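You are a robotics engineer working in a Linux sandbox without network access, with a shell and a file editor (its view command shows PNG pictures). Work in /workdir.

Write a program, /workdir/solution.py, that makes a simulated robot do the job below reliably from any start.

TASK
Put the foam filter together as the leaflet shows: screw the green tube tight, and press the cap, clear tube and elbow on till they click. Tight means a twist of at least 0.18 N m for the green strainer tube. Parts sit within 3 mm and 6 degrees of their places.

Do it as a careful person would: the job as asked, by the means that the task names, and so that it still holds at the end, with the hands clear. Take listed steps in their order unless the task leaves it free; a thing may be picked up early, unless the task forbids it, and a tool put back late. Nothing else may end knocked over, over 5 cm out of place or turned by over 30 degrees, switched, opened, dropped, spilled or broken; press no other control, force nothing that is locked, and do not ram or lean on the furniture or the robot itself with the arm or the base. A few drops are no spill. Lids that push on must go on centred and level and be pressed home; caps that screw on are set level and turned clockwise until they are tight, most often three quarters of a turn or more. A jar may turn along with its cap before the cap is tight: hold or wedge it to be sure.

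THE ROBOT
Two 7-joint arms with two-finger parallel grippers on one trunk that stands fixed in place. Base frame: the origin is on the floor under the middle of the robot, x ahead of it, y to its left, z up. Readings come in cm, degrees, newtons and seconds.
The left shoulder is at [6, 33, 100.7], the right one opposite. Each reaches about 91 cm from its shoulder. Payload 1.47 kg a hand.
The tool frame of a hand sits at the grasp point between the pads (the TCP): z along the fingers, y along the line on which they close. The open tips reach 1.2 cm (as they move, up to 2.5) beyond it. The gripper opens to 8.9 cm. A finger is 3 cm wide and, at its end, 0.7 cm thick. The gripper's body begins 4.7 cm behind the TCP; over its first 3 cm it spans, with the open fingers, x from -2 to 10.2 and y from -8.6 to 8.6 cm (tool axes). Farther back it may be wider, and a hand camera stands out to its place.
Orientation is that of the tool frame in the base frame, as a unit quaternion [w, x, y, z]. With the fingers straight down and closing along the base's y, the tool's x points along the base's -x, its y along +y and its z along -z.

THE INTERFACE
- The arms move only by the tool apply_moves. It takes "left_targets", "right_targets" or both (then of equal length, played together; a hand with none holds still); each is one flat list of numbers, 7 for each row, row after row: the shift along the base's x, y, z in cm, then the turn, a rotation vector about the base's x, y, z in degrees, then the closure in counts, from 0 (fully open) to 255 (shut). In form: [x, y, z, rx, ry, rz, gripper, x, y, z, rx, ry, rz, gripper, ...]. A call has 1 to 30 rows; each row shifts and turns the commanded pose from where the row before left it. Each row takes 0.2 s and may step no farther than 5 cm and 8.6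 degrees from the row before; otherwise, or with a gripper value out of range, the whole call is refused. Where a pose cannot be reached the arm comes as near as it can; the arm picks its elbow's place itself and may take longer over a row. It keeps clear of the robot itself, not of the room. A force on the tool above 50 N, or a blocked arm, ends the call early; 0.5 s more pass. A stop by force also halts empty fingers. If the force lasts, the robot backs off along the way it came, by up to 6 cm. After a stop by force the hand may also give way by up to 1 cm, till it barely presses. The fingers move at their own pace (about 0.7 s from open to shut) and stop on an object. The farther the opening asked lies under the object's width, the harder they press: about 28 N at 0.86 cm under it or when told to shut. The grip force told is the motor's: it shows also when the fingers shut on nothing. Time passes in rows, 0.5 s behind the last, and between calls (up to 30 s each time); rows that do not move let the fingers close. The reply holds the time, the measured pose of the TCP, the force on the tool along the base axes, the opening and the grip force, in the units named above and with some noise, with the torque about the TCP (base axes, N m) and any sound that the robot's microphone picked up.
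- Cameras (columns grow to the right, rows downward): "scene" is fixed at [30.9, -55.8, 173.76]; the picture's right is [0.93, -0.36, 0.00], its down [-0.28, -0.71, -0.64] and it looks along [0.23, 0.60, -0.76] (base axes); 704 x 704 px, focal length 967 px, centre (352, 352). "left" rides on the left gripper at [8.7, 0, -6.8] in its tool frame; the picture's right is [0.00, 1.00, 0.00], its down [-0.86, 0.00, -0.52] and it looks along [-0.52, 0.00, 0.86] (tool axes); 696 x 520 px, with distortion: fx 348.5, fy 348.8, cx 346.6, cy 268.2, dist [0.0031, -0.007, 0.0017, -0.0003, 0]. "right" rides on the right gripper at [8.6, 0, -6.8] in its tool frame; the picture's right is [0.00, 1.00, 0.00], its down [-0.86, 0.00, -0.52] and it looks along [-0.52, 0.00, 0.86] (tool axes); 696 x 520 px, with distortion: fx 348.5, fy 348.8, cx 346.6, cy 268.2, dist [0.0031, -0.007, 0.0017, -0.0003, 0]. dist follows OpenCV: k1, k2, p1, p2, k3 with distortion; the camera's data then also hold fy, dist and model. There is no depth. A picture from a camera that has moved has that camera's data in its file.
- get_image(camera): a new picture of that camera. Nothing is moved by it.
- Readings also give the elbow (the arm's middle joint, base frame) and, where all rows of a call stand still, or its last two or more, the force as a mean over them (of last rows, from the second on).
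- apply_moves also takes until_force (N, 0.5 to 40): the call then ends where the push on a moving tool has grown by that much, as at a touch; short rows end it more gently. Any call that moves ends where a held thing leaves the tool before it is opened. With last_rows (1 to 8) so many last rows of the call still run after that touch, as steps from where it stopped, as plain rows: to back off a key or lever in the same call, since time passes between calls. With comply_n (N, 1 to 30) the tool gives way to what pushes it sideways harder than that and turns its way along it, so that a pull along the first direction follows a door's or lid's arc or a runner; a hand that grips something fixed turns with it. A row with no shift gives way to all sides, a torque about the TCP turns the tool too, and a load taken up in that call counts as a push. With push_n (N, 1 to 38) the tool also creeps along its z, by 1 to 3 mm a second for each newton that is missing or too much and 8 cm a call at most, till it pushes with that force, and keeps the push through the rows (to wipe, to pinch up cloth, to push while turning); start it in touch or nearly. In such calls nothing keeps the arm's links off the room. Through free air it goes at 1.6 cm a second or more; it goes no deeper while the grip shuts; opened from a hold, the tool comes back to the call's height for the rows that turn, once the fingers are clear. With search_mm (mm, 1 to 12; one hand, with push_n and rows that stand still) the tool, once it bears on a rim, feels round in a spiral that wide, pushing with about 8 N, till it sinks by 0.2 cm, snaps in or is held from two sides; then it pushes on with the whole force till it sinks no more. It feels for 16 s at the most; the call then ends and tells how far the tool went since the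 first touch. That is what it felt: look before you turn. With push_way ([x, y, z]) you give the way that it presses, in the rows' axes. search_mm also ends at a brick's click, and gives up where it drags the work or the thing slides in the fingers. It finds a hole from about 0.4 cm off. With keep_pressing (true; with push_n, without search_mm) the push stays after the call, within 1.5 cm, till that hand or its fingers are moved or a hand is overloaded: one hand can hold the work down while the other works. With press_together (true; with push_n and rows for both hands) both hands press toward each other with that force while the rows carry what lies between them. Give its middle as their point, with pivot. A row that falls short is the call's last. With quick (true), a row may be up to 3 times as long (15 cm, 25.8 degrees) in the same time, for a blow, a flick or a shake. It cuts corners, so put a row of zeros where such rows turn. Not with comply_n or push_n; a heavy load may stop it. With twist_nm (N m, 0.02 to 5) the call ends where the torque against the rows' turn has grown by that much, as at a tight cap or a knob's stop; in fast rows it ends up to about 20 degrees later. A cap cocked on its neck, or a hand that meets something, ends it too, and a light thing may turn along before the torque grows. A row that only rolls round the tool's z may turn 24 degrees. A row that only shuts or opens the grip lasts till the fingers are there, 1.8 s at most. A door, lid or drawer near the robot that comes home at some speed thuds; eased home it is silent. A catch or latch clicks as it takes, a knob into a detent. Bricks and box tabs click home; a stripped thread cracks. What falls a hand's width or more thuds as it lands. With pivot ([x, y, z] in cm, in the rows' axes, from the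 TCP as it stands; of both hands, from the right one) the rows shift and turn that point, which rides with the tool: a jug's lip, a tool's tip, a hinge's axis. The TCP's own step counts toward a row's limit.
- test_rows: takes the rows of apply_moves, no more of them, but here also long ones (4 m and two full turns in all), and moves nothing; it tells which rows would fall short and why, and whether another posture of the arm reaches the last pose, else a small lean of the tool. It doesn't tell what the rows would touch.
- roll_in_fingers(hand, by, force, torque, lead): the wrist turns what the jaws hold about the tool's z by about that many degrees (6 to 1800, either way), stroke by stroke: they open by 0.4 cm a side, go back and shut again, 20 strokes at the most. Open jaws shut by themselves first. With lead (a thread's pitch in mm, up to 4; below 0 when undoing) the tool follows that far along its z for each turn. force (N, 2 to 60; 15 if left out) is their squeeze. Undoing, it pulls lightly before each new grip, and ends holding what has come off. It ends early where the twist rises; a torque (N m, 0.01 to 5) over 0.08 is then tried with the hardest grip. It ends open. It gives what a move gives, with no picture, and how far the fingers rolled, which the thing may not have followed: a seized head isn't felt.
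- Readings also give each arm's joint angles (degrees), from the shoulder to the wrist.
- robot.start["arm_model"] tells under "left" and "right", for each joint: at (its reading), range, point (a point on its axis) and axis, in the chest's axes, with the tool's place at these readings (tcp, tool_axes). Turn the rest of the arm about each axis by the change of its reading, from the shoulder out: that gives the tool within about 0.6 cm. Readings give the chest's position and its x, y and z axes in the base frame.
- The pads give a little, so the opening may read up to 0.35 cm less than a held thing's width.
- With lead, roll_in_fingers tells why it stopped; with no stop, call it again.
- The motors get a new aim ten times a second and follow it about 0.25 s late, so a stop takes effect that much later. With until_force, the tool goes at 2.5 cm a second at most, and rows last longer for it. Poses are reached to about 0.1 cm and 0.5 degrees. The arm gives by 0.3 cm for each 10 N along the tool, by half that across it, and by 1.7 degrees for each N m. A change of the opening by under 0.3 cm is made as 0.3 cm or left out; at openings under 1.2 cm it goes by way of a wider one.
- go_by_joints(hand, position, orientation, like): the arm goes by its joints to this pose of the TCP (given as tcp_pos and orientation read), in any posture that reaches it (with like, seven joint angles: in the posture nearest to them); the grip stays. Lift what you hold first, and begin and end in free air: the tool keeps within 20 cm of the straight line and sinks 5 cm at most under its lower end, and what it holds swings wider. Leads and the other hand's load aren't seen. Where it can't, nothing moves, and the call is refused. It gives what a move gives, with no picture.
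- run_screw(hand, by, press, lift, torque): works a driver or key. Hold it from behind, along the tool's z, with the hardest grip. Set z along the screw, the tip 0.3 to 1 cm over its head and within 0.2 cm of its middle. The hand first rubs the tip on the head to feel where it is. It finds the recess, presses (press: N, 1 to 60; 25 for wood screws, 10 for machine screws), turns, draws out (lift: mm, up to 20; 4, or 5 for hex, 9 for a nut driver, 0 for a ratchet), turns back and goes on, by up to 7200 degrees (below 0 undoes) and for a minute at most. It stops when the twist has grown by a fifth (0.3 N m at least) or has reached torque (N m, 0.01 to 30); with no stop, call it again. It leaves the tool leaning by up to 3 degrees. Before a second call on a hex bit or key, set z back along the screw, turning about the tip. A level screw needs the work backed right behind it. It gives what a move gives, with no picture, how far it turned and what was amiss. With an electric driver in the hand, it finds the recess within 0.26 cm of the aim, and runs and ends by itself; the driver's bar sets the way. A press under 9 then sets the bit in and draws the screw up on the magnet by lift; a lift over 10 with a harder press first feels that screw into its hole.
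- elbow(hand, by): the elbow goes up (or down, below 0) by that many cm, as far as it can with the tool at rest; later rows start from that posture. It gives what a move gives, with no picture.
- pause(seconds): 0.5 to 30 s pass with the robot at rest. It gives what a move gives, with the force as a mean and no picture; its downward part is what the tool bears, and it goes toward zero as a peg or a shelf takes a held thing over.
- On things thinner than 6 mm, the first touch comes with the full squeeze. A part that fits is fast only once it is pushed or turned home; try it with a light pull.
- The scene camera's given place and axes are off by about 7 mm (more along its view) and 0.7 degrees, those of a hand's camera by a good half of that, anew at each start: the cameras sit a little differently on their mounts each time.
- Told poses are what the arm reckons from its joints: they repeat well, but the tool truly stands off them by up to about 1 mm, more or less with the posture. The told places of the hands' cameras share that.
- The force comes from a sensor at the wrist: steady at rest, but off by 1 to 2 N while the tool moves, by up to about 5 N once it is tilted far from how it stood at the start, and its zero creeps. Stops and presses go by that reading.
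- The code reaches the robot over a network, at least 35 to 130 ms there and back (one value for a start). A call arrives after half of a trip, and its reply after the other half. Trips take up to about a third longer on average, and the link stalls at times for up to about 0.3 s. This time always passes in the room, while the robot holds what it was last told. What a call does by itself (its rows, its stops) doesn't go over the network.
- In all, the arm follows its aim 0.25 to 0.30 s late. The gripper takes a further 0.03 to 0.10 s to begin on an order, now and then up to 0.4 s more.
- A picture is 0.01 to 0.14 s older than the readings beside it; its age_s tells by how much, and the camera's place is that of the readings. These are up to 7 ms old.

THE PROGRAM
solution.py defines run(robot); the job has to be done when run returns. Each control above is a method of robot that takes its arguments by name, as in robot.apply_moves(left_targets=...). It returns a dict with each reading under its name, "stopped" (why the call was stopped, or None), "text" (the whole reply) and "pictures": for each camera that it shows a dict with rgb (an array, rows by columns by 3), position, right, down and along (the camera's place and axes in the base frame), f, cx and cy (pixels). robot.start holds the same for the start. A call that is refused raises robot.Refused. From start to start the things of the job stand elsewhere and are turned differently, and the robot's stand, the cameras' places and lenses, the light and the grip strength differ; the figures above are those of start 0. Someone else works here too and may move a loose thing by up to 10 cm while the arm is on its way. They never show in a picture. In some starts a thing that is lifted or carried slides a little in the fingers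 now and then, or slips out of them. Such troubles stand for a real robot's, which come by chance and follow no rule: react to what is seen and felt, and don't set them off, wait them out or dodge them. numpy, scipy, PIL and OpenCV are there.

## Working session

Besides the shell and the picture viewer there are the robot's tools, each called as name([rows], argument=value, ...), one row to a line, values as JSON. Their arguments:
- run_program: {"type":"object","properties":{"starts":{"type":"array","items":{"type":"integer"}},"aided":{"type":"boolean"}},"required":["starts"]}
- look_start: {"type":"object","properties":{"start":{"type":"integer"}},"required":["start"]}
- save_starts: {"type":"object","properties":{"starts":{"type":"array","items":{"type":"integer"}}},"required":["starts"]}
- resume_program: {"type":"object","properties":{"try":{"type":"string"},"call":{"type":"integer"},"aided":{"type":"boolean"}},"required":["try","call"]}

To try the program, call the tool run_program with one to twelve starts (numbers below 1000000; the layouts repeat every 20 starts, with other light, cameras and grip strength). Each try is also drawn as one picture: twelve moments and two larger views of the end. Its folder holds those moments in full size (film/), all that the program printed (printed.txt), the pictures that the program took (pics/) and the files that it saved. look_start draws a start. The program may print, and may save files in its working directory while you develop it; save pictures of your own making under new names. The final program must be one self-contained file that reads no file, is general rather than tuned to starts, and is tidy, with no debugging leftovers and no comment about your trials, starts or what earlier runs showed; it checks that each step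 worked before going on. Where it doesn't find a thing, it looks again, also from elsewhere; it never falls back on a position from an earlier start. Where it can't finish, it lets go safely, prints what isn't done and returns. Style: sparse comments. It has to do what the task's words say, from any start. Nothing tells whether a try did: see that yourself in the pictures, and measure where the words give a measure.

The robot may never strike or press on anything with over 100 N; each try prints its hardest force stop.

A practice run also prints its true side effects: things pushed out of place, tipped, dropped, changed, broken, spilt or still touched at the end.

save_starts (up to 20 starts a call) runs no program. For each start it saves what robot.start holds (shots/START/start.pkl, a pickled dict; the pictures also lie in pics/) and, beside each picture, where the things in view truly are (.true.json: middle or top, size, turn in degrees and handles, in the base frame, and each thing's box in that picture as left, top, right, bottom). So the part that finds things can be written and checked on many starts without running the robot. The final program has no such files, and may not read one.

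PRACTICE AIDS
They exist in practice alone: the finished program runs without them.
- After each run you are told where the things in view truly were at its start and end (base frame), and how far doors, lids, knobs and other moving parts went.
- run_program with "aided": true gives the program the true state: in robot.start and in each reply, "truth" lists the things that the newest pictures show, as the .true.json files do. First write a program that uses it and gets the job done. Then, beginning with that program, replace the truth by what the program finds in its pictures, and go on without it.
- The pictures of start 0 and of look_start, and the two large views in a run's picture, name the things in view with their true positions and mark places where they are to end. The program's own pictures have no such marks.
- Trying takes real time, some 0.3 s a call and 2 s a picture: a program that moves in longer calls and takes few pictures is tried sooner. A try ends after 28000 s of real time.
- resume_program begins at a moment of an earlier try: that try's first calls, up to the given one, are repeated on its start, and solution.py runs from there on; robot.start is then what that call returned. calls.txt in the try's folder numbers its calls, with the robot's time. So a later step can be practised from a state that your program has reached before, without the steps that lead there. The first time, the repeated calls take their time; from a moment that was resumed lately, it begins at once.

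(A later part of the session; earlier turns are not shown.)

run_program(starts=[54,40,42,44,48,50,51,53,55,57,58,59], aided=true)

```text
start 54: the program ran to its end; ended at 617 s after 425 calls; force stops 0; side effects: none; picture: runs/015_start54/film.png
truly, at the start (base frame, cm): weighted filter foot middle [50.4, -4.2, 77.9], turned 125.0 degrees; ceramic bead cartridge middle [51.0, 25.5, 76.7], turned -87.0 degrees; coarse black foam ring middle [41.2, 14.5, 76.5], turned -87.0 degrees; medium blue foam ring middle [40.7, 24.9, 76.3], turned -87.0 degrees; fine yellow foam ring middle [51.6, 15.1, 76.2], turned -87.0 degrees; blue air stone middle [46.5, -30.4, 76.9], turned -91.0 degrees; green strainer tube middle [52.1, -25.0, 79.1], turned -91.0 degrees; black filter cap middle [40.6, -24.8, 76.6], turned -91.0 degrees; clear lift tube middle [51.9, -36.5, 78.4], turned -91.0 degrees; black outlet elbow middle [41.1, -36.3, 77.2], turned -1.0 degrees; foam tray middle [46.1, 20.0, 75.6], turned -87.0 degrees; foam filter leaflet middle [73.9, 6.7, 88.3], turned -90.0 degrees; fittings tray middle [46.0, -30.4, 75.7], turned -91.0 degrees; twisted tape scrap middle [61.5, 41.8, 75.3], turned -112.0 degrees; right near flap middle [77.0, 43.6, 95.0], turned to 0.1 degrees (shut 90.0, open 0.0); tape dispenser middle [76.9, 34.1, 77.7], turned -79.0 degrees
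truly, at the end (base frame, cm): weighted filter foot middle [50.2, -4.3, 77.9], turned 118.0 degrees; ceramic bead cartridge middle [50.2, -4.4, 78.3], turned -104.0 degrees; coarse black foam ring middle [50.2, -4.3, 81.5], turned -92.0 degrees; medium blue foam ring middle [50.2, -4.3, 83.5], turned -114.0 degrees; fine yellow foam ring middle [50.2, -4.3, 85.2], turned -108.0 degrees; blue air stone middle [50.1, -4.3, 84.7], turned -70.0 degrees; green strainer tube middle [50.2, -4.3, 83.3], turned -91.0 degrees; black filter cap middle [50.2, -4.3, 87.3], turned 31.0 degrees; clear lift tube middle [50.2, -4.3, 90.5], turned -74.0 degrees; black outlet elbow middle [50.8, -4.0, 94.3], turned 30.0 degrees; fittings tray middle [46.0, -30.4, 75.7], turned -91.0 degrees; on/off key middle [65.3, -43.7, 77.7], slid to -0.0 (shut 0.0, open 0.2); twisted tape scrap middle [61.5, 41.8, 75.3], turned -112.0 degrees; foam tray middle [46.1, 20.0, 75.6], turned -87.0 degrees; tare key middle [64.4, -46.5, 77.7], slid to -0.0 (shut 0.0, open 0.2); digital scale middle [72.1, -43.5, 76.9], turned -109.0 degrees
truly, parts that move: right near flap turns from 90 (shut) to 0 (open) degrees: 0.1 at the start, 0.1 to 0.1 on the way, 0.1 at the end; box near wall turns from 0 (shut) to 90 (open) degrees: -0 at the start, -0 to -0 on the way, -0 at the end; right lower flap turns from 90 (shut) to 0 (open) degrees: 0 at the start, 0 to 0 on the way, 0 at the end; on/off key slides from 0 (shut) to 2 (open) mm: -0 at the start, -0 to -0 on the way, -0 at the end; tare key slides from 0 (shut) to 2 (open) mm: -0 at the start, -0 to -0 on the way, -0 at the end
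The filter is put together.

start 40: the program ran to its end; ended at 1035 s after 741 calls; force stops 0; side effects: none; picture: runs/015_start40/film.png
truly, at the start (base frame, cm): weighted filter foot middle [70.4, 18.5, 77.9], turned 20.0 degrees; ceramic bead cartridge middle [70.1, 44.1, 76.7], turned -88.0 degrees; coarse black foam ring middle [60.1, 33.3, 76.5], turned -88.0 degrees; medium blue foam ring middle [59.7, 43.6, 76.3], turned -88.0 degrees; fine yellow foam ring middle [70.5, 33.7, 76.2], turned -88.0 degrees; blue air stone middle [66.8, -12.1, 76.9], turned -88.0 degrees; green strainer tube middle [72.1, -6.4, 79.1], turned -88.0 degrees; black filter cap middle [60.6, -6.8, 76.6], turned -88.0 degrees; clear lift tube middle [72.6, -17.9, 78.4], turned -88.0 degrees; black outlet elbow middle [61.8, -18.3, 77.2], turned 2.0 degrees; foam tray middle [65.1, 38.7, 75.6], turned -88.0 degrees; plastic scoop middle [83.5, -64.1, 77.1], turned 90.0 degrees
truly, at the end (base frame, cm): weighted filter foot middle [70.4, 18.5, 77.9], turned 7.0 degrees; ceramic bead cartridge middle [70.5, 18.5, 78.3], turned -122.0 degrees; coarse black foam ring middle [70.4, 18.5, 81.5], turned -104.0 degrees; medium blue foam ring middle [70.4, 18.5, 83.5], turned -112.0 degrees; fine yellow foam ring middle [70.4, 18.5, 85.2], turned -98.0 degrees; black filter cap middle [70.4, 18.5, 87.3], turned 39.0 degrees; clear lift tube middle [70.4, 18.5, 90.5], turned -63.0 degrees; black outlet elbow middle [61.8, -18.5, 77.2], turned 6.0 degrees; foam tray middle [65.1, 38.7, 75.6], turned -88.0 degrees; fittings tray middle [66.3, -12.3, 75.7], turned -87.0 degrees
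truly, parts that move: tare key slides from 0 (shut) to 2 (open) mm: -0 at the start, -0 to -0 on the way, -0 at the end; tape roll turns from 0 (shut) to 360 (open) degrees: 0 at the start, 0 to 0 on the way, 0 at the end; right near flap turns from 90 (shut) to 0 (open) degrees: 0.1 at the start, 0.1 to 0.1 on the way, 0.1 at the end; on/off key slides from 0 (shut) to 2 (open) mm: -0 at the start, -0 to -0 on the way, -0 at the end
Trying again: the foot is nowhere to be seen.
Trying again: the foot is nowhere to be seen.
Trying again: the foot is nowhere to be seen.
Giving up: the foot is nowhere to be seen. Not done: elbow

start 42: the program ran to its end; ended at 609 s after 424 calls; force stops 0; side effects: none; picture: runs/015_start42/film.png
truly, at the start (base frame, cm): weighted filter foot middle [76.5, -0.4, 77.9], turned -106.0 degrees; ceramic bead cartridge middle [75.6, 32.6, 76.7], turned -87.0 degrees; coarse black foam ring middle [65.7, 21.7, 76.5], turned -87.0 degrees; medium blue foam ring middle [65.2, 32.1, 76.3], turned -87.0 degrees; fine yellow foam ring middle [76.1, 22.2, 76.2], turned -87.0 degrees; blue air stone middle [67.2, -25.1, 76.9], turned -91.0 degrees; green strainer tube middle [72.8, -19.7, 79.1], turned -91.0 degrees; black filter cap middle [61.3, -19.5, 76.6], turned -91.0 degrees; clear lift tube middle [72.6, -31.2, 78.4], turned -91.0 degrees; black outlet elbow middle [61.8, -31.0, 77.2], turned -1.0 degrees
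truly, at the end (base frame, cm): weighted filter foot middle [76.5, -0.2, 77.9], turned -107.0 degrees; ceramic bead cartridge middle [76.5, -0.3, 78.3], turned -114.0 degrees; coarse black foam ring middle [76.5, -0.3, 81.5], turned -103.0 degrees; medium blue foam ring middle [76.5, -0.3, 83.5], turned -105.0 degrees; fine yellow foam ring middle [76.5, -0.3, 85.2], turned -103.0 degrees; blue air stone middle [76.6, -0.3, 84.7], turned -86.0 degrees; green strainer tube middle [76.5, -0.2, 83.3], turned -86.0 degrees; black filter cap middle [76.5, -0.2, 87.3], turned 25.0 degrees; clear lift tube middle [76.5, -0.2, 90.5], turned -67.0 degrees; black outlet elbow middle [77.2, 0.1, 94.3], turned 25.0 degrees; fittings tray middle [66.7, -25.1, 75.7], turned -91.0 degrees; foam tray middle [70.7, 27.2, 75.6], turned -87.0 degrees; tare key middle [84.4, -36.5, 77.7], slid to -0.0 (shut 0.0, open 0.2); on/off key middle [85.3, -33.7, 77.7], slid to -0.0 (shut 0.0, open 0.2)
truly, parts that move: tare key slides from 0 (shut) to 2 (open) mm: -0 at the start, -0 to -0 on the way, -0 at the end; on/off key slides from 0 (shut) to 2 (open) mm: -0 at the start, -0 to -0 on the way, -0 at the end
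The filter is put together.

start 44: the program ran to its end; ended at 573 s after 416 calls; force stops 0; side effects: none; picture: runs/015_start44/film.png
truly, at the start (base frame, cm): weighted filter foot middle [67.9, -2.5, 77.9], turned -76.0 degrees; ceramic bead cartridge middle [69.8, 30.6, 76.7], turned -90.0 degrees; coarse black foam ring middle [59.4, 20.2, 76.5], turned -90.0 degrees; medium blue foam ring middle [59.4, 30.6, 76.3], turned -90.0 degrees; fine yellow foam ring middle [69.8, 20.2, 76.2], turned -90.0 degrees; blue air stone middle [61.3, -24.4, 76.9], turned -90.0 degrees; green strainer tube middle [66.7, -18.9, 79.1], turned -90.0 degrees; black filter cap middle [55.2, -18.9, 76.6], turned -90.0 degrees; clear lift tube middle [66.8, -30.4, 78.4], turned -90.0 degrees; black outlet elbow middle [56.0, -30.4, 77.2], turned 0.0 degrees; fittings tray middle [60.8, -24.4, 75.7], turned -90.0 degrees
truly, at the end (base frame, cm): weighted filter foot middle [67.8, -2.4, 77.9], turned -72.0 degrees; ceramic bead cartridge middle [67.9, -2.4, 78.3], turned -114.0 degrees; coarse black foam ring middle [67.9, -2.4, 81.5], turned -106.0 degrees; medium blue foam ring middle [67.8, -2.4, 83.5], turned -115.0 degrees; fine yellow foam ring middle [67.9, -2.4, 85.2], turned -106.0 degrees; blue air stone middle [67.9, -2.5, 84.7], turned -77.0 degrees; green strainer tube middle [67.8, -2.4, 83.3], turned -81.0 degrees; black filter cap middle [67.8, -2.4, 87.3], turned 28.0 degrees; clear lift tube middle [67.8, -2.4, 90.5], turned -66.0 degrees; black outlet elbow middle [68.5, -2.0, 94.3], turned 29.0 degrees; fittings tray middle [60.8, -24.4, 75.7], turned -90.0 degrees; foam tray middle [64.6, 25.4, 75.6], turned -90.0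 degrees; tare key middle [79.4, -41.5, 77.7], slid to -0.0 (shut 0.0, open 0.2); on/off key middle [80.3, -38.7, 77.7], slid to -0.0 (shut 0.0, open 0.2); twisted tape scrap middle [76.5, 46.8, 75.3], turned -112.0 degrees
truly, parts that move: tare key slides from 0 (shut) to 2 (open) mm: -0 at the start, -0 to -0 on the way, -0 at the end; on/off key slides from 0 (shut) to 2 (open) mm: -0 at the start, -0 to -0 on the way, -0 at the end; tape roll turns from 0 (shut) to 360 (open) degrees: 0 at the start, 0 to 0 on the way, 0 at the end
The filter is put together.

start 48: the program ran to its end; ended at 595 s after 409 calls; force stops 0; side effects: none; picture: runs/015_start48/film.png
truly, at the start (base frame, cm): weighted filter foot middle [58.9, 9.3, 77.9], turned -87.0 degrees; ceramic bead cartridge middle [66.5, 36.1, 76.7], turned -91.0 degrees; coarse black foam ring middle [55.9, 25.9, 76.5], turned -91.0 degrees; medium blue foam ring middle [56.1, 36.3, 76.3], turned -91.0 degrees; fine yellow foam ring middle [66.3, 25.7, 76.2], turned -91.0 degrees; blue air stone middle [55.8, -22.7, 76.9], turned -89.0 degrees; green strainer tube middle [61.3, -17.1, 79.1], turned -89.0 degrees; black filter cap middle [49.8, -17.3, 76.6], turned -89.0 degrees; clear lift tube middle [61.4, -28.6, 78.4], turned -89.0 degrees; black outlet elbow middle [50.7, -28.8, 77.2], turned 1.0 degrees; fittings tray middle [55.3, -22.7, 75.7], turned -89.0 degrees
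truly, at the end (base frame, cm): weighted filter foot middle [59.0, 9.4, 77.9], turned -86.0 degrees; ceramic bead cartridge middle [59.0, 9.4, 78.3], turned -121.0 degrees; medium blue foam ring middle [58.9, 9.4, 83.5], turned -124.0 degrees; fine yellow foam ring middle [58.9, 9.4, 85.2], turned -103.0 degrees; green strainer tube middle [59.0, 9.4, 83.3], turned -72.0 degrees; black filter cap middle [59.0, 9.4, 87.3], turned 40.0 degrees; foam tray middle [61.2, 31.0, 75.6], turned -91.0 degrees; fittings tray middle [55.3, -22.7, 75.7], turned -89.0 degrees; tare key middle [74.4, -36.5, 77.7], slid to -0.0 (shut 0.0, open 0.2); on/off key middle [75.3, -33.7, 77.7], slid to -0.0 (shut 0.0, open 0.2); right near flap middle [87.0, 53.6, 95.0], turned to 0.1 degrees (shut 90.0, open 0.0); digital scale middle [82.1, -33.5, 76.9], turned -108.0 degrees; foam filter leaflet middle [84.6, 15.9, 88.3], turned -90.0 degrees
truly, parts that move: right near flap turns from 90 (shut) to 0 (open) degrees: 0.1 at the start, 0.1 to 0.1 on the way, 0.1 at the end; tare key slides from 0 (shut) to 2 (open) mm: -0 at the start, -0 to -0 on the way, -0 at the end; on/off key slides from 0 (shut) to 2 (open) mm: -0 at the start, -0 to -0 on the way, -0 at the end; right lower flap turns from 90 (shut) to 0 (open) degrees: 0 at the start, 0 to 0 on the way, 0 at the end
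The filter is put together.

start 50: the program ran to its end; ended at 612 s after 434 calls; force stops 0; side effects: none; picture: runs/015_start50/film.png
truly, at the start (base frame, cm): weighted filter foot middle [63.4, -1.9, 77.9], turned -180.0 degrees; ceramic bead cartridge middle [57.1, 26.0, 76.7], turned -79.0 degrees; coarse black foam ring middle [48.9, 13.8, 76.5], turned -79.0 degrees; medium blue foam ring middle [46.9, 24.0, 76.3], turned -79.0 degrees; fine yellow foam ring middle [59.1, 15.8, 76.2], turned -79.0 degrees; blue air stone middle [52.2, -33.3, 76.9], turned -89.0 degrees; green strainer tube middle [57.6, -27.7, 79.1], turned -89.0 degrees; black filter cap middle [46.1, -27.9, 76.6], turned -89.0 degrees; clear lift tube middle [57.8, -39.2, 78.4], turned -89.0 degrees; black outlet elbow middle [47.0, -39.4, 77.2], turned 1.0 degrees; foam tray middle [53.0, 19.9, 75.6], turned -79.0 degrees; fittings tray middle [51.7, -33.3, 75.7], turned -89.0 degrees; foam filter leaflet middle [81.0, 5.5, 88.3], turned -90.0 degrees
truly, at the end (base frame, cm): weighted filter foot middle [63.3, -1.9, 77.9], turned -176.0 degrees; ceramic bead cartridge middle [63.3, -1.9, 78.3], turned -100.0 degrees; coarse black foam ring middle [63.3, -1.9, 81.5], turned -83.0 degrees; medium blue foam ring middle [63.3, -1.9, 83.5], turned -109.0 degrees; fine yellow foam ring middle [63.4, -1.9, 85.2], turned -91.0 degrees; green strainer tube middle [63.3, -1.9, 83.3], turned -69.0 degrees; black filter cap middle [63.3, -1.9, 87.3], turned 29.0 degrees; clear lift tube middle [63.3, -1.9, 90.5], turned -53.0 degrees; fittings tray middle [51.7, -33.2, 75.7], turned -89.0 degrees; foam tray middle [53.0, 19.9, 75.6], turned -79.0 degrees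; on/off key middle [70.3, -43.7, 77.7], slid to -0.0 (shut 0.0, open 0.2); tare key middle [69.4, -46.5, 77.7], slid to -0.0 (shut 0.0, open 0.2); box near wall middle [81.9, 50.8, 95.0], turned to -0.0 degrees (shut 0.0, open 90.0); right lower flap middle [86.6, 43.6, 94.7], turned to 0.0 degrees (shut 90.0, open 0.0); digital scale middle [77.1, -43.5, 76.9], turned -109.0 degrees; left near flap middle [81.8, 58.0, 95.0], turned to 0.1 degrees (shut 90.0, open 0.0)
truly, parts that move: right near flap turns from 90 (shut) to 0 (open) degrees: 0.1 at the start, 0.1 to 0.1 on the way, 0.1 at the end; right lower flap turns from 90 (shut) to 0 (open) degrees: 0 at the start, 0 to 0 on the way, 0 at the end; on/off key slides from 0 (shut) to 2 (open) mm: -0 at the start, -0 to -0 on the way, -0 at the end; tare key slides from 0 (shut) to 2 (open) mm: -0 at the start, -0 to -0 on the way, -0 at the end; tape roll turns from 0 (shut) to 360 (open) degrees: 0 at the start, 0 to 0 on the way, 0 at the end; box near wall turns from 0 (shut) to 90 (open) degrees: -0 at the start, -0 to -0 on the way, -0 at the end; left near flap turns from 90 (shut) to 0 (open) degrees: 0.1 at the start, 0.1 to 0.1 on the way, 0.1 at the end
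The filter is put together.

start 51: the program ran to its end; ended at 394 s after 303 calls; force stops 0; side effects: none; picture: runs/015_start51/film.png
truly, at the start (base frame, cm): weighted filter foot middle [62.2, 21.2, 77.9], turned 82.0 degrees; ceramic bead cartridge middle [60.7, 47.8, 76.7], turned -90.0 degrees; coarse black foam ring middle [50.2, 37.5, 76.5], turned -90.0 degrees; medium blue foam ring middle [50.3, 47.9, 76.3], turned -90.0 degrees; fine yellow foam ring middle [60.6, 37.4, 76.2], turned -90.0 degrees; blue air stone middle [55.8, -13.0, 76.9], turned -88.0 degrees; green strainer tube middle [61.2, -7.4, 79.1], turned -88.0 degrees; black filter cap middle [49.7, -7.7, 76.6], turned -88.0 degrees; clear lift tube middle [61.5, -18.9, 78.4], turned -88.0 degrees; black outlet elbow middle [50.7, -19.1, 77.2], turned 2.0 degrees; fittings tray middle [55.3, -13.0, 75.7], turned -88.0 degrees; foam tray middle [55.5, 42.7, 75.6], turned -90.0 degrees; on/off key middle [75.3, -23.7, 77.7], slid to -0.0 (shut 0.0, open 0.2); tare key middle [74.4, -26.5, 77.7], slid to -0.0 (shut 0.0, open 0.2)
truly, at the end (base frame, cm): weighted filter foot middle [62.2, 21.2, 77.9], turned 82.0 degrees; ceramic bead cartridge middle [62.1, 21.2, 78.3], turned -116.0 degrees; coarse black foam ring middle [50.2, 37.5, 76.5], turned -90.0 degrees; medium blue foam ring middle [50.3, 47.9, 76.3], turned -90.0 degrees; fine yellow foam ring middle [60.6, 37.4, 76.2], turned -90.0 degrees; blue air stone middle [55.8, -13.0, 76.9], turned -88.0 degrees; green strainer tube middle [61.2, -7.4, 79.1], turned -88.0 degrees; black filter cap middle [49.7, -7.7, 76.6], turned -88.0 degrees; clear lift tube middle [61.5, -18.9, 78.4], turned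 -88.0 degrees; black outlet elbow middle [50.7, -19.1, 77.2], turned 2.0 degrees; foam tray middle [55.5, 42.7, 75.6], turned -90.0 degrees; fittings tray middle [55.3, -13.0, 75.7], turned -88.0 degrees; tare key middle [74.4, -26.5, 77.7], slid to -0.0 (shut 0.0, open 0.2); on/off key middle [75.3, -23.7, 77.7], slid to -0.0 (shut 0.0, open 0.2); foam filter leaflet middle [84.1, 26.8, 88.3], turned -91.0 degrees; digital scale middle [82.1, -23.5, 76.9], turned -109.0 degrees
truly, parts that move: on/off key slides from 0 (shut) to 2 (open) mm: -0 at the start, -0 to -0 on the way, -0 at the end; tare key slides from 0 (shut) to 2 (open) mm: -0 at the start, -0 to -0 on the way, -0 at the end; tape roll turns from 0 (shut) to 360 (open) degrees: 0 at the start, 0 to 0 on the way, 0 at the end
Trying again: the cartridge is not on the stack.
Trying again: the cartridge is nowhere to be seen.
Trying again: the cartridge is nowhere to be seen.
Giving up: the cartridge is nowhere to be seen. Not done: cartridge, green tube, black ring, blue ring, yellow ring, air stone, cap, clear tube, elbow

start 53: the program ran to its end; ended at 596 s after 411 calls; force stops 0; side effects: none; picture: runs/015_start53/film.png
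truly, at the start (base frame, cm): weighted filter foot middle [64.7, -1.7, 77.9], turned -117.0 degrees; ceramic bead cartridge middle [65.9, 28.4, 76.7], turned -84.0 degrees; coarse black foam ring middle [56.6, 17.0, 76.5], turned -84.0 degrees; medium blue foam ring middle [55.5, 27.4, 76.3], turned -84.0 degrees; fine yellow foam ring middle [66.9, 18.1, 76.2], turned -84.0 degrees; blue air stone middle [56.2, -25.2, 76.9], turned -87.0 degrees; green strainer tube middle [61.4, -19.5, 79.1], turned -87.0 degrees; black filter cap middle [49.9, -20.0, 76.6], turned -87.0 degrees; clear lift tube middle [61.9, -30.9, 78.4], turned -87.0 degrees; black outlet elbow middle [51.2, -31.4, 77.2], turned 3.0 degrees; fittings tray middle [55.7, -25.2, 75.7], turned -87.0 degrees; foam tray middle [61.2, 22.7, 75.6], turned -84.0 degrees
truly, at the end (base frame, cm): weighted filter foot middle [64.7, -1.7, 77.9], turned -119.0 degrees; ceramic bead cartridge middle [64.8, -1.7, 78.3], turned -113.0 degrees; coarse black foam ring middle [64.7, -1.7, 81.5], turned -105.0 degrees; medium blue foam ring middle [64.7, -1.7, 83.5], turned -108.0 degrees; fine yellow foam ring middle [64.7, -1.7, 85.2], turned -102.0 degrees; blue air stone middle [64.8, -1.7, 84.7], turned -79.0 degrees; green strainer tube middle [64.7, -1.7, 83.3], turned -82.0 degrees; black filter cap middle [64.7, -1.7, 87.3], turned 30.0 degrees; clear lift tube middle [64.7, -1.7, 90.5], turned -62.0 degrees; black outlet elbow middle [65.4, -1.3, 94.3], turned 31.0 degrees; fittings tray middle [55.7, -25.2, 75.7], turned -87.0 degrees; foam tray middle [61.2, 22.7, 75.6], turned -84.0 degrees; tare key middle [74.4, -41.5, 77.7], slid to -0.0 (shut 0.0, open 0.2); on/off key middle [75.3, -38.7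, 77.7], slid to -0.0 (shut 0.0, open 0.2); twisted tape scrap middle [71.5, 46.8, 75.3], turned -112.0 degrees; right near flap middle [87.0, 48.6, 95.0], turned to 0.1 degrees (shut 90.0, open 0.0)
truly, parts that move: right near flap turns from 90 (shut) to 0 (open) degrees: 0.1 at the start, 0.1 to 0.1 on the way, 0.1 at the end; box near wall turns from 0 (shut) to 90 (open) degrees: -0 at the start, -0 to -0 on the way, -0 at the end; right lower flap turns from 90 (shut) to 0 (open) degrees: 0 at the start, 0 to 0 on the way, 0 at the end; tare key slides from 0 (shut) to 2 (open) mm: -0 at the start, -0 to -0 on the way, -0 at the end; on/off key slides from 0 (shut) to 2 (open) mm: -0 at the start, -0 to -0 on the way, -0 at the end; tape roll turns from 0 (shut) to 360 (open) degrees: 0 at the start, 0 to 0 on the way, 0 at the end
The filter is put together.

start 55: the program ran to its end; ended at 576 s after 411 calls; force stops 0; side effects: none; picture: runs/015_start55/film.png
truly, at the start (base frame, cm): weighted filter foot middle [65.0, 0.3, 77.9], turned -25.0 degrees; ceramic bead cartridge middle [67.8, 35.2, 76.7], turned -100.0 degrees; coarse black foam ring middle [55.7, 26.8, 76.5], turned -100.0 degrees; medium blue foam ring middle [57.6, 37.0, 76.3], turned -100.0 degrees; fine yellow foam ring middle [66.0, 24.9, 76.2], turned -100.0 degrees; blue air stone middle [57.3, -23.7, 76.9], turned -89.0 degrees; green strainer tube middle [62.7, -18.1, 79.1], turned -89.0 degrees; black filter cap middle [51.2, -18.3, 76.6], turned -89.0 degrees; clear lift tube middle [62.9, -29.6, 78.4], turned -89.0 degrees; black outlet elbow middle [52.1, -29.8, 77.2], turned 1.0 degrees; foam tray middle [61.8, 31.0, 75.6], turned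 -100.0 degrees; fittings tray middle [56.8, -23.7, 75.7], turned -89.0 degrees
truly, at the end (base frame, cm): weighted filter foot middle [65.1, 0.3, 77.9], turned -25.0 degrees; ceramic bead cartridge middle [65.1, 0.3, 78.3], turned -131.0 degrees; coarse black foam ring middle [65.1, 0.4, 81.5], turned -107.0 degrees; medium blue foam ring middle [65.1, 0.4, 83.5], turned -129.0 degrees; fine yellow foam ring middle [65.0, 0.4, 85.2], turned -124.0 degrees; blue air stone middle [65.1, 0.3, 84.7], turned -73.0 degrees; green strainer tube middle [65.1, 0.3, 83.3], turned -80.0 degrees; black filter cap middle [65.1, 0.3, 87.3], turned 29.0 degrees; clear lift tube middle [65.1, 0.3, 90.5], turned -63.0 degrees; black outlet elbow middle [65.7, 0.7, 94.3], turned 30.0 degrees; fittings tray middle [56.8, -23.7, 75.7], turned -89.0 degrees; foam tray middle [61.8, 31.0, 75.6], turned -100.0 degrees; tare key middle [74.4, -36.5, 77.7], slid to -0.0 (shut 0.0, open 0.2); on/off key middle [75.3, -33.7, 77.7], slid to -0.0 (shut 0.0, open 0.2); twisted tape scrap middle [71.5, 51.8, 75.3], turned -112.0 degrees; tape strip middle [82.8, 43.3, 80.1], turned -79.0 degrees
truly, parts that move: tare key slides from 0 (shut) to 2 (open) mm: -0 at the start, -0 to -0 on the way, -0 at the end; on/off key slides from 0 (shut) to 2 (open) mm: -0 at the start, -0 to -0 on the way, -0 at the end; tape roll turns from 0 (shut) to 360 (open) degrees: 0 at the start, 0 to 0 on the way, 0 at the end
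The filter is put together.

start 57: the program ran to its end; ended at 624 s after 427 calls; force stops 0; side effects: none; picture: runs/015_start57/film.png
truly, at the start (base frame, cm): weighted filter foot middle [70.2, 9.3, 77.9], turned 126.0 degrees; ceramic bead cartridge middle [71.0, 35.7, 76.7], turned -88.0 degrees; coarse black foam ring middle [61.0, 24.9, 76.5], turned -88.0 degrees; medium blue foam ring middle [60.6, 35.2, 76.3], turned -88.0 degrees; fine yellow foam ring middle [71.4, 25.3, 76.2], turned -88.0 degrees; blue air stone middle [61.1, -19.7, 76.9], turned -90.0 degrees; green strainer tube middle [66.6, -14.3, 79.1], turned -90.0 degrees; black filter cap middle [55.1, -14.2, 76.6], turned -90.0 degrees; clear lift tube middle [66.6, -25.8, 78.4], turned -90.0 degrees; black outlet elbow middle [55.8, -25.7, 77.2], turned 0.0 degrees; foam tray middle [66.0, 30.3, 75.6], turned -88.0 degrees
truly, at the end (base frame, cm): weighted filter foot middle [69.5, 8.9, 77.9], turned 104.0 degrees; ceramic bead cartridge middle [69.6, 8.8, 78.3], turned -133.0 degrees; coarse black foam ring middle [69.6, 8.8, 81.5], turned -101.0 degrees; medium blue foam ring middle [69.6, 8.8, 83.5], turned -112.0 degrees; fine yellow foam ring middle [69.6, 8.8, 85.2], turned -100.0 degrees; black filter cap middle [69.5, 8.9, 87.3], turned 28.0 degrees; clear lift tube middle [69.5, 8.9, 90.5], turned -65.0 degrees; black outlet elbow middle [70.2, 9.2, 94.3], turned 28.0 degrees; foam tray middle [66.0, 30.2, 75.6], turned -88.0 degrees; fittings tray middle [60.7, -19.9, 75.7], turned -90.0 degrees; tare key middle [79.4, -36.5, 77.7], slid to -0.0 (shut 0.0, open 0.2); on/off key middle [80.3, -33.7, 77.7], slid to -0.0 (shut 0.0, open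 0.2); twisted tape scrap middle [76.5, 51.8, 75.3], turned -112.0 degrees
truly, parts that move: tare key slides from 0 (shut) to 2 (open) mm: -0 at the start, -0 to -0 on the way, -0 at the end; on/off key slides from 0 (shut) to 2 (open) mm: -0 at the start, -0 to -0 on the way, -0 at the end; right near flap turns from 90 (shut) to 0 (open) degrees: 0.1 at the start, 0.1 to 0.1 on the way, 0.1 at the end; tape roll turns from 0 (shut) to 360 (open) degrees: 0 at the start, 0 to 0 on the way, 0 at the end
The filter is put together.

start 58: the program ran to its end; ended at 410 s after 309 calls; force stops 0; side effects: none; picture: runs/015_start58/film.png
truly, at the start (base frame, cm): weighted filter foot middle [54.4, 10.9, 77.9], turned 104.0 degrees; ceramic bead cartridge middle [57.3, 39.5, 76.7], turned -96.0 degrees; coarse black foam ring middle [45.8, 30.2, 76.5], turned -96.0 degrees; medium blue foam ring middle [46.9, 40.6, 76.3], turned -96.0 degrees; fine yellow foam ring middle [56.2, 29.1, 76.2], turned -96.0 degrees; blue air stone middle [46.3, -21.3, 76.9], turned -92.0 degrees; green strainer tube middle [52.0, -16.1, 79.1], turned -92.0 degrees; black filter cap middle [40.5, -15.6, 76.6], turned -92.0 degrees; clear lift tube middle [51.5, -27.6, 78.4], turned -92.0 degrees; black outlet elbow middle [40.8, -27.1, 77.2], turned -2.0 degrees; fittings tray middle [45.8, -21.3, 75.7], turned -92.0 degrees; foam tray middle [51.6, 34.9, 75.6], turned -96.0 degrees; on/off key middle [65.3, -28.7, 77.7], slid to -0.0 (shut 0.0, open 0.2); tare key middle [64.4, -31.5, 77.7], slid to -0.0 (shut 0.0, open 0.2); foam filter leaflet middle [75.4, 21.5, 88.3], turned -90.0 degrees; digital scale middle [72.1, -28.5, 76.9], turned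 -109.0 degrees
truly, at the end (base frame, cm): weighted filter foot middle [54.4, 10.9, 77.9], turned 104.0 degrees; ceramic bead cartridge middle [54.5, 10.9, 78.3], turned -127.0 degrees; coarse black foam ring middle [45.8, 30.2, 76.5], turned -96.0 degrees; medium blue foam ring middle [46.9, 40.6, 76.3], turned -96.0 degrees; fine yellow foam ring middle [56.2, 29.1, 76.2], turned -96.0 degrees; blue air stone middle [46.3, -21.3, 76.9], turned -92.0 degrees; green strainer tube middle [52.0, -16.1, 79.1], turned -92.0 degrees; black filter cap middle [40.5, -15.6, 76.6], turned -92.0 degrees; clear lift tube middle [51.5, -27.6, 78.4], turned -92.0 degrees; black outlet elbow middle [40.8, -27.1, 77.2], turned -2.0 degrees; foam tray middle [51.6, 34.9, 75.6], turned -96.0 degrees; tare key middle [64.4, -31.5, 77.7], slid to -0.0 (shut 0.0, open 0.2); on/off key middle [65.3, -28.7, 77.7], slid to -0.0 (shut 0.0, open 0.2); fittings tray middle [45.8, -21.3, 75.7], turned -92.0 degrees; foam filter leaflet middle [75.4, 21.5, 88.3], turned -90.0 degrees; digital scale middle [72.1, -28.5, 76.9], turned -109.0 degrees
truly, parts that move: on/off key slides from 0 (shut) to 2 (open) mm: -0 at the start, -0 to -0 on the way, -0 at the end; tare key slides from 0 (shut) to 2 (open) mm: -0 at the start, -0 to -0 on the way, -0 at the end; tape roll turns from 0 (shut) to 360 (open) degrees: 0 at the start, 0 to 0 on the way, 0 at the end
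Trying again: the cartridge is not on the stack.
Trying again: the cartridge is nowhere to be seen.
Trying again: the cartridge is nowhere to be seen.
Giving up: the cartridge is nowhere to be seen. Not done: cartridge, green tube, black ring, blue ring, yellow ring, air stone, cap, clear tube, elbow

start 59: the program ran to its end; ended at 688 s after 486 calls; force stops 0; side effects: none; picture: runs/015_start59/film.png
truly, at the start (base frame, cm): weighted filter foot middle [70.9, 0.5, 77.9], turned 3.0 degrees; ceramic bead cartridge middle [71.3, 31.9, 76.7], turned -90.0 degrees; coarse black foam ring middle [60.9, 21.4, 76.5], turned -90.0 degrees; medium blue foam ring middle [60.9, 31.8, 76.3], turned -90.0 degrees; fine yellow foam ring middle [71.3, 21.5, 76.2], turned -90.0 degrees; blue air stone middle [66.0, -19.0, 76.9], turned -92.0 degrees; green strainer tube middle [71.6, -13.7, 79.1], turned -92.0 degrees; black filter cap middle [60.2, -13.3, 76.6], turned -92.0 degrees; clear lift tube middle [71.3, -25.2, 78.4], turned -92.0 degrees; black outlet elbow middle [60.5, -24.8, 77.2], turned -2.0 degrees; fittings tray middle [65.5, -19.0, 75.7], turned -92.0 degrees
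truly, at the end (base frame, cm): weighted filter foot middle [70.8, 0.4, 77.9], turned -2.0 degrees; ceramic bead cartridge middle [70.8, 0.4, 78.3], turned -120.0 degrees; coarse black foam ring middle [70.8, 0.5, 81.5], turned -104.0 degrees; medium blue foam ring middle [70.8, 0.5, 83.5], turned -107.0 degrees; fine yellow foam ring middle [70.8, 0.5, 85.2], turned -104.0 degrees; blue air stone middle [70.8, 0.5, 84.7], turned -77.0 degrees; green strainer tube middle [70.8, 0.4, 83.3], turned -93.0 degrees; black filter cap middle [70.8, 0.4, 87.3], turned 30.0 degrees; clear lift tube middle [70.8, 0.4, 90.5], turned -78.0 degrees; black outlet elbow middle [71.5, 0.8, 94.3], turned 31.0 degrees; foam tray middle [66.1, 26.7, 75.6], turned -90.0 degrees; fittings tray middle [65.4, -19.0, 75.7], turned -92.0 degrees; tare key middle [84.4, -36.5, 77.7], slid to -0.0 (shut 0.0, open 0.2); on/off key middle [85.3, -33.7, 77.7], slid to -0.0 (shut 0.0, open 0.2)
truly, parts that move: tare key slides from 0 (shut) to 2 (open) mm: -0 at the start, -0 to -0 on the way, -0 at the end; on/off key slides from 0 (shut) to 2 (open) mm: -0 at the start, -0 to -0 on the way, -0 at the end; right near flap turns from 90 (shut) to 0 (open) degrees: 0.1 at the start, 0.1 to 0.1 on the way, 0.1 at the end
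Trying again: the clear tube does not go on.
The filter is put together.
```

```bash
cd /workdir && for s in 51 58; do grep -m1 " inspect (cartridge" -A12 runs/015_start$s/log.txt | grep "match\|find_stack" | cut -c1-170; done; echo; grep -m1 " put_on (.* elbow" -A16 runs/015_start40/log.txt | grep -v "  \. " | cut -c1-170; grep "match.*<foot" runs/015_start40/log.txt | sed -n 5,12p | cut -c1-170; echo;  grep -m1 " put_on (.* clear" -A60 runs/015_start59/log.txt | grep -v "TEXT" | cut -c1-150; grep "MOVED\|SLID" runs/015*/log.txt | cut -c10-190
```

```text
   95 c60    find_stack  -> True (<foot [62.21 21.28 75.  ] t0.0 ERR [0.01 0.08 0.  ] T0>) 
   95 c60    match (v14 v15) (<cartridge [62.15 21.29 76.78] t0.7 ERR [ 0.05  0.09 -0.22] T0> R[1.   0.7  0.56])
   95 c60    match (v14 v15) (<cartridge [62.15 21.29 76.78] t0.7 ERR [ 0.05  0.09 -0.22] T0> R[1.   0.7  0.56])
  100 c65    find_stack  -> True (<foot [62.22 21.25 75.  ] t0.0 ERR [0.02 0.05 0.  ] T0>) 
  100 c65    match (v16 v17) (<cartridge [62.13 21.3  76.86] t0.4 ERR [ 0.03  0.1  -0.14] T0> R[1.   0.63 0.59])
  100 c65    match (v16 v17) (<cartridge [62.13 21.3  76.86] t0.4 ERR [ 0.03  0.1  -0.14] T0> R[1.   0.63 0.59])
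   85 c48    find_stack  -> True (<foot [54.32 10.89 75.  ] t0.0 ERR [-0.08 -0.01  0.  ] T0>) 
   85 c48    match (v12 v13) (<cartridge [54.31 10.98 76.82] t0.4 ERR [-0.19  0.08 -0.18] T0> R[1.   0.59 0.7 ])
   85 c48    match (v12 v13) (<cartridge [54.31 10.98 76.82] t0.4 ERR [-0.19  0.08 -0.18] T0> R[1.   0.59 0.7 ])
   91 c54    find_stack  -> True (<foot [54.32 10.91 75.  ] t0.0 ERR [-0.08  0.01  0.  ] T0>) 
   91 c54    match (v14 v15) (<cartridge [54.35 10.99 76.9 ] t0.5 ERR [-0.15  0.09 -0.1 ] T0> R[1.   0.63 0.67])
   91 c54    match (v14 v15) (<cartridge [54.35 10.99 76.9 ] t0.5 ERR [-0.15  0.09 -0.1 ] T0> R[1.   0.63 0.67])

  558 c388   put_on (right elbow)
  563 c391    match (v74) (<elbow [65.21 14.5  96.19] t0.2 h38 ERR [-0.14 -0.07 -0.01] T0 H38.0> R[0.79 0.57 0.99])
  563 c391    find_stack  -> False (<clear tube [70.37 18.55 87.5 ] t0.0 ERR [-0.03  0.05  0.  ] T0>) 
  563 c391    put_back (right)
  570 c394     lower (78.50) -> -0.01  
  572 c395     grip (3.96) -> None gap 3.96 0.1 J[ -56.   66.   72.  133. -142.   57.  102.] 
  573 c396    seek (foot)
  581 c402     !! MOVED elbow [65.9, 15.0, 98.0] [61.8, -18.4, 77.2] [75.4, 79.1] tilt 0 yaw 38.0 3.0
  584 c405     match (v75 v76) (<foot [70.33 18.55 75.08] t0.0 ERR [-0.07  0.05  0.08] T0> R[1.   0.44 0.65])
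  593 c412     match (v77 v78) (<foot [70.36 18.57 75.03] t0.0 ERR [-0.04  0.07  0.03] T0> R[1.   0.43 0.67])
  602 c419     match (v79 v80) (<foot [70.28 18.54 75.07] t0.0 ERR [-0.12  0.04  0.07] T0> R[0.8  0.44 0.64])
  612 c427     match (v81 v82) (<foot [60.31 -6.75 75.08] t0.0 ERR [-10.09 -25.25   0.08] T0> R[0.91 0.2  0.99])
  624 c436     match (v83 v84) (<foot [44.18 38.4  74.94] t0.0 ERR [-26.22  19.9   -0.06] T0> R[1.   0.18 0.96])
  634 c444     match (v85 v86) (<foot [85.08 -1.76 75.01] t0.0 ERR [ 14.68 -20.26   0.01] T0> R[0.98 0.25 0.99])
  643 c451     match (v87 v88) (<foot [ 44.65 -10.36  75.15] t0.0 ERR [-25.75 -28.86   0.15] T0> R[1.   0.16 0.96])
  654 c459     match (v89 v90) (<foot [ 85.33 -29.34  75.1 ] t0.0 ERR [ 14.93 -47.84   0.1 ] T0> R[1.   0.22 0.93])
  602 c419     match (v79 v80) (<foot [70.28 18.54 75.07] t0.0 ERR [-0.12  0.04  0.07] T0> R[0.8  0.44 0.64])
  612 c427     match (v81 v82) (<foot [60.31 -6.75 75.08] t0.0 ERR [-10.09 -25.25   0.08] T0> R[0.91 0.2  0.99])
  624 c436     match (v83 v84) (<foot [44.18 38.4  74.94] t0.0 ERR [-26.22  19.9   -0.06] T0> R[1.   0.18 0.96])
  634 c444     match (v85 v86) (<foot [85.08 -1.76 75.01] t0.0 ERR [ 14.68 -20.26   0.01] T0> R[0.98 0.25 0.99])
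  643 c451     match (v87 v88) (<foot [ 44.65 -10.36  75.15] t0.0 ERR [-25.75 -28.86   0.15] T0> R[1.   0.16 0.96])
  654 c459     match (v89 v90) (<foot [ 85.33 -29.34  75.1 ] t0.0 ERR [ 14.93 -47.84   0.1 ] T0> R[1.   0.22 0.93])
  662 c466     match (v91 v92) (<foot [ 47.55 -27.19  75.25] t0.0 ERR [-22.85 -45.69   0.25] T0> R[1.   0.16 0.99])
  709 c498     match (v97 v98) (<foot [70.33 18.54 75.07] t0.0 ERR [-0.07  0.04  0.07] T0> R[1.   0.44 0.65])

  485 c330   put_on (right clear tube)
  489 c333    !! SLID clear tube tool [-0.01 -0.   -0.03] world [-0.03 -0.01  0.02] tilt 0 3 gap 1.77 21.5
  489 c333    match (v65) (<clear tube [64.79 -2.67 91.19] t0.1 ERR [-0.21 -0.07  0.09] T3> R[0.67 0.6  0.99])
  489 c333    find_stack  -> True (<cap [70.74  0.4  86.1 ] t0.0 ERR [-0.06 -0.    0.  ] T0 H30.0>) 
  490 c335    match (v66) (<clear tube [70.69  0.37 90.13] t0.2 ERR [-0.21 -0.03  0.03] T3> R[0.65 0.78 0.97])
  494 c338        . [70.5, 0.29, 93.88] F [-0.6, 1.3, 0.8] Mz -0.15 gap 1.77 21.5
  495 c339        . [70.49, 0.29, 93.88] F [-0.6, 1.4, 0.8] Mz -0.15 gap 1.77 21.4
  495 c339     lower (92.23) -> 1.65  
  500 c342        . [70.45, 0.28, 93.88] F [-0.6, 1.6, 1.1] Mz -0.19 gap 1.77 21.1
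  500 c342     lower (92.23) -> 1.65  
  505 c345        . [70.39, 0.28, 93.89] F [-0.2, 1.9, 1.0] Mz -0.19 gap 1.77 21.8
  505 c345     lower (92.23) -> 1.66  
  510 c348        . [70.4, 0.35, 93.87] F [-0.5, 1.4, 0.8] Mz -0.17 gap 1.77 21.6
  510 c348     lower (92.23) -> 1.64  
  510 c348    work_down (92.23 1.15) -> False  
  513 c351    match (v67) (<clear tube [64.9  -2.59 91.23] t1.5 ERR [-0.1   0.01  0.03] T4> R[0.6  0.62 0.99])
  513 c351    find_stack  -> True (<cap [70.75  0.42 86.1 ] t0.0 ERR [-0.05  0.02  0.  ] T0 H30.0>) 
  514 c353    match (v68) (<clear tube [70.77  0.37 90.16] t1.5 ERR [-0.13 -0.03 -0.04] T4> R[0.6  0.79 0.91])
  518 c356        . [70.37, 0.4, 93.8] F [-0.3, 1.3, 0.6] Mz -0.14 gap 1.71 20.8
  519 c357        . [70.34, 0.37, 93.8] F [-0.5, 1.8, 0.9] Mz -0.19 gap 1.71 21.5
  519 c357     lower (92.23) -> 1.57  
  524 c360        . [70.33, 0.35, 93.8] F [-0.4, 1.4, 0.5] Mz -0.16 gap 1.71 21.5
  524 c360     lower (92.23) -> 1.57  
  529 c363        . [70.31, 0.33, 93.79] F [-0.4, 1.6, 1.3] Mz -0.17 gap 1.71 21.2
  529 c363     lower (92.23) -> 1.56  
  534 c366        . [70.28, 0.32, 93.78] F [-0.3, 1.5, 0.3] Mz -0.17 gap 1.71 22.0
  534 c366     lower (92.23) -> 1.55  
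  534 c366    work_down (92.23 1.15) -> False  
  538 c370    match (v69) (<clear tube [64.99 -2.52 91.25] t0.2 ERR [-0.11 -0.02 -0.05] T2> R[0.63 0.69 0.98])
  538 c370    find_stack  -> True (<cap [70.78  0.44 86.1 ] t0.0 ERR [-0.02  0.04  0.  ] T0 H30.0>) 
  539 c372    match (v70) (<clear tube [70.58  0.4  90.13] t0.1 ERR [-0.32 -0.   -0.07] T3> R[0.58 0.63 0.89])
  543 c375        . [70.73, 0.45, 93.74] F [-0.2, 1.3, 0.9] Mz -0.14 gap 1.71 21.4
  544 c376        . [70.71, 0.45, 93.74] F [-0.3, 1.0, 1.0] Mz -0.12 gap 1.71 21.7
  544 c376     lower (92.23) -> 1.51  
  549 c379        . [70.69, 0.44, 93.74] F [0.0, 1.5, 1.4] Mz -0.15 gap 1.71 21.5
  549 c379     lower (92.23) -> 1.51  
  554 c382        . [70.67, 0.44, 93.73] F [-0.4, 2.1, 0.6] Mz -0.2 gap 1.71 21.6
  554 c382     lower (92.23) -> 1.50  
  559 c385        . [70.64, 0.45, 93.7] F [-0.6, 1.2, 0.8] Mz -0.14 gap 1.71 21.8
  559 c385     lower (92.23) -> 1.47  
  559 c385    work_down (92.23 1.15) -> False  
  560 c386    TROUBLE in put_on the clear tube does not go on
  560 c386   TROUBLE in fit the clear tube does not go on
  560 c386  SAID Trying again: the clear tube does not go on.
  560 c386  stand_back ()
  561 c388   match (v71) (<clear tube [70.88  0.49 90.19] t1.5 ERR [-0.12  0.09 -0.11] T2> R[0.6  0.96 0.98])
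start40/log.txt:  581 c402     !! MOVED elbow [65.9, 15.0, 98.0] [61.8, -18.4, 77.2] [75.4, 79.1] tilt 0 yaw 38.0 3.0
start40/log.txt:  706 c495     !! MOVED elbow [65.9, 14.9, 98.1] [61.7, -18.4, 77.2] [75.4, 79.1] tilt 0 yaw 38.0 1.0
start40/log.txt:  826 c584     !! MOVED elbow [65.6, 15.3, 98.2] [61.8, -18.5, 77.2] [75.4, 79.1] tilt 0 yaw 39.0 6.0
start40/log.txt:  949 c676     !! MOVED elbow [65.9, 15.0, 98.2] [61.8, -18.5, 77.2] [75.4, 79.1] tilt 0 yaw 38.0 6.0
start51/log.txt:   77 c45    !! SLID cartridge tool [-0.   -0.23 -0.01] world [-0.07  0.22  0.01] tilt 0 0 gap 5.47 18.7
start53/log.txt:   67 c35    !! SLID cartridge tool [0.05 0.23 0.04] world [ 0.04 -0.24  0.  ] tilt 0 0 gap 5.47 18.6
start53/log.txt:  290 c171    !! SLID black ring tool [-0.01  0.23  0.05] world [-0.05 -0.23 -0.04] tilt 0 0 gap 5.25 0.8
start55/log.txt:  104 c64    !! SLID green tube tool [-0.23  0.04  0.14] world [-0.06 -0.08 -0.26] tilt 0 1 gap 2.29 27.3
start57/log.txt:  284 c165    !! MOVED foot [70.2, 9.3, 77.9] [69.8, 9.0, 77.9] [75.0, 80.8] tilt 0 yaw 126.0 104.0
start59/log.txt:  489 c333    !! SLID clear tube tool [-0.01 -0.   -0.03] world [-0.03 -0.01  0.02] tilt 0 3 gap 1.77 21.5
start59/log.txt:  580 c400    !! MOVED clear tube [71.0, 0.4, 93.3] [71.2, -25.2, 78.4] [75.4, 81.4] tilt 0 yaw -77.0 -98.0
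```

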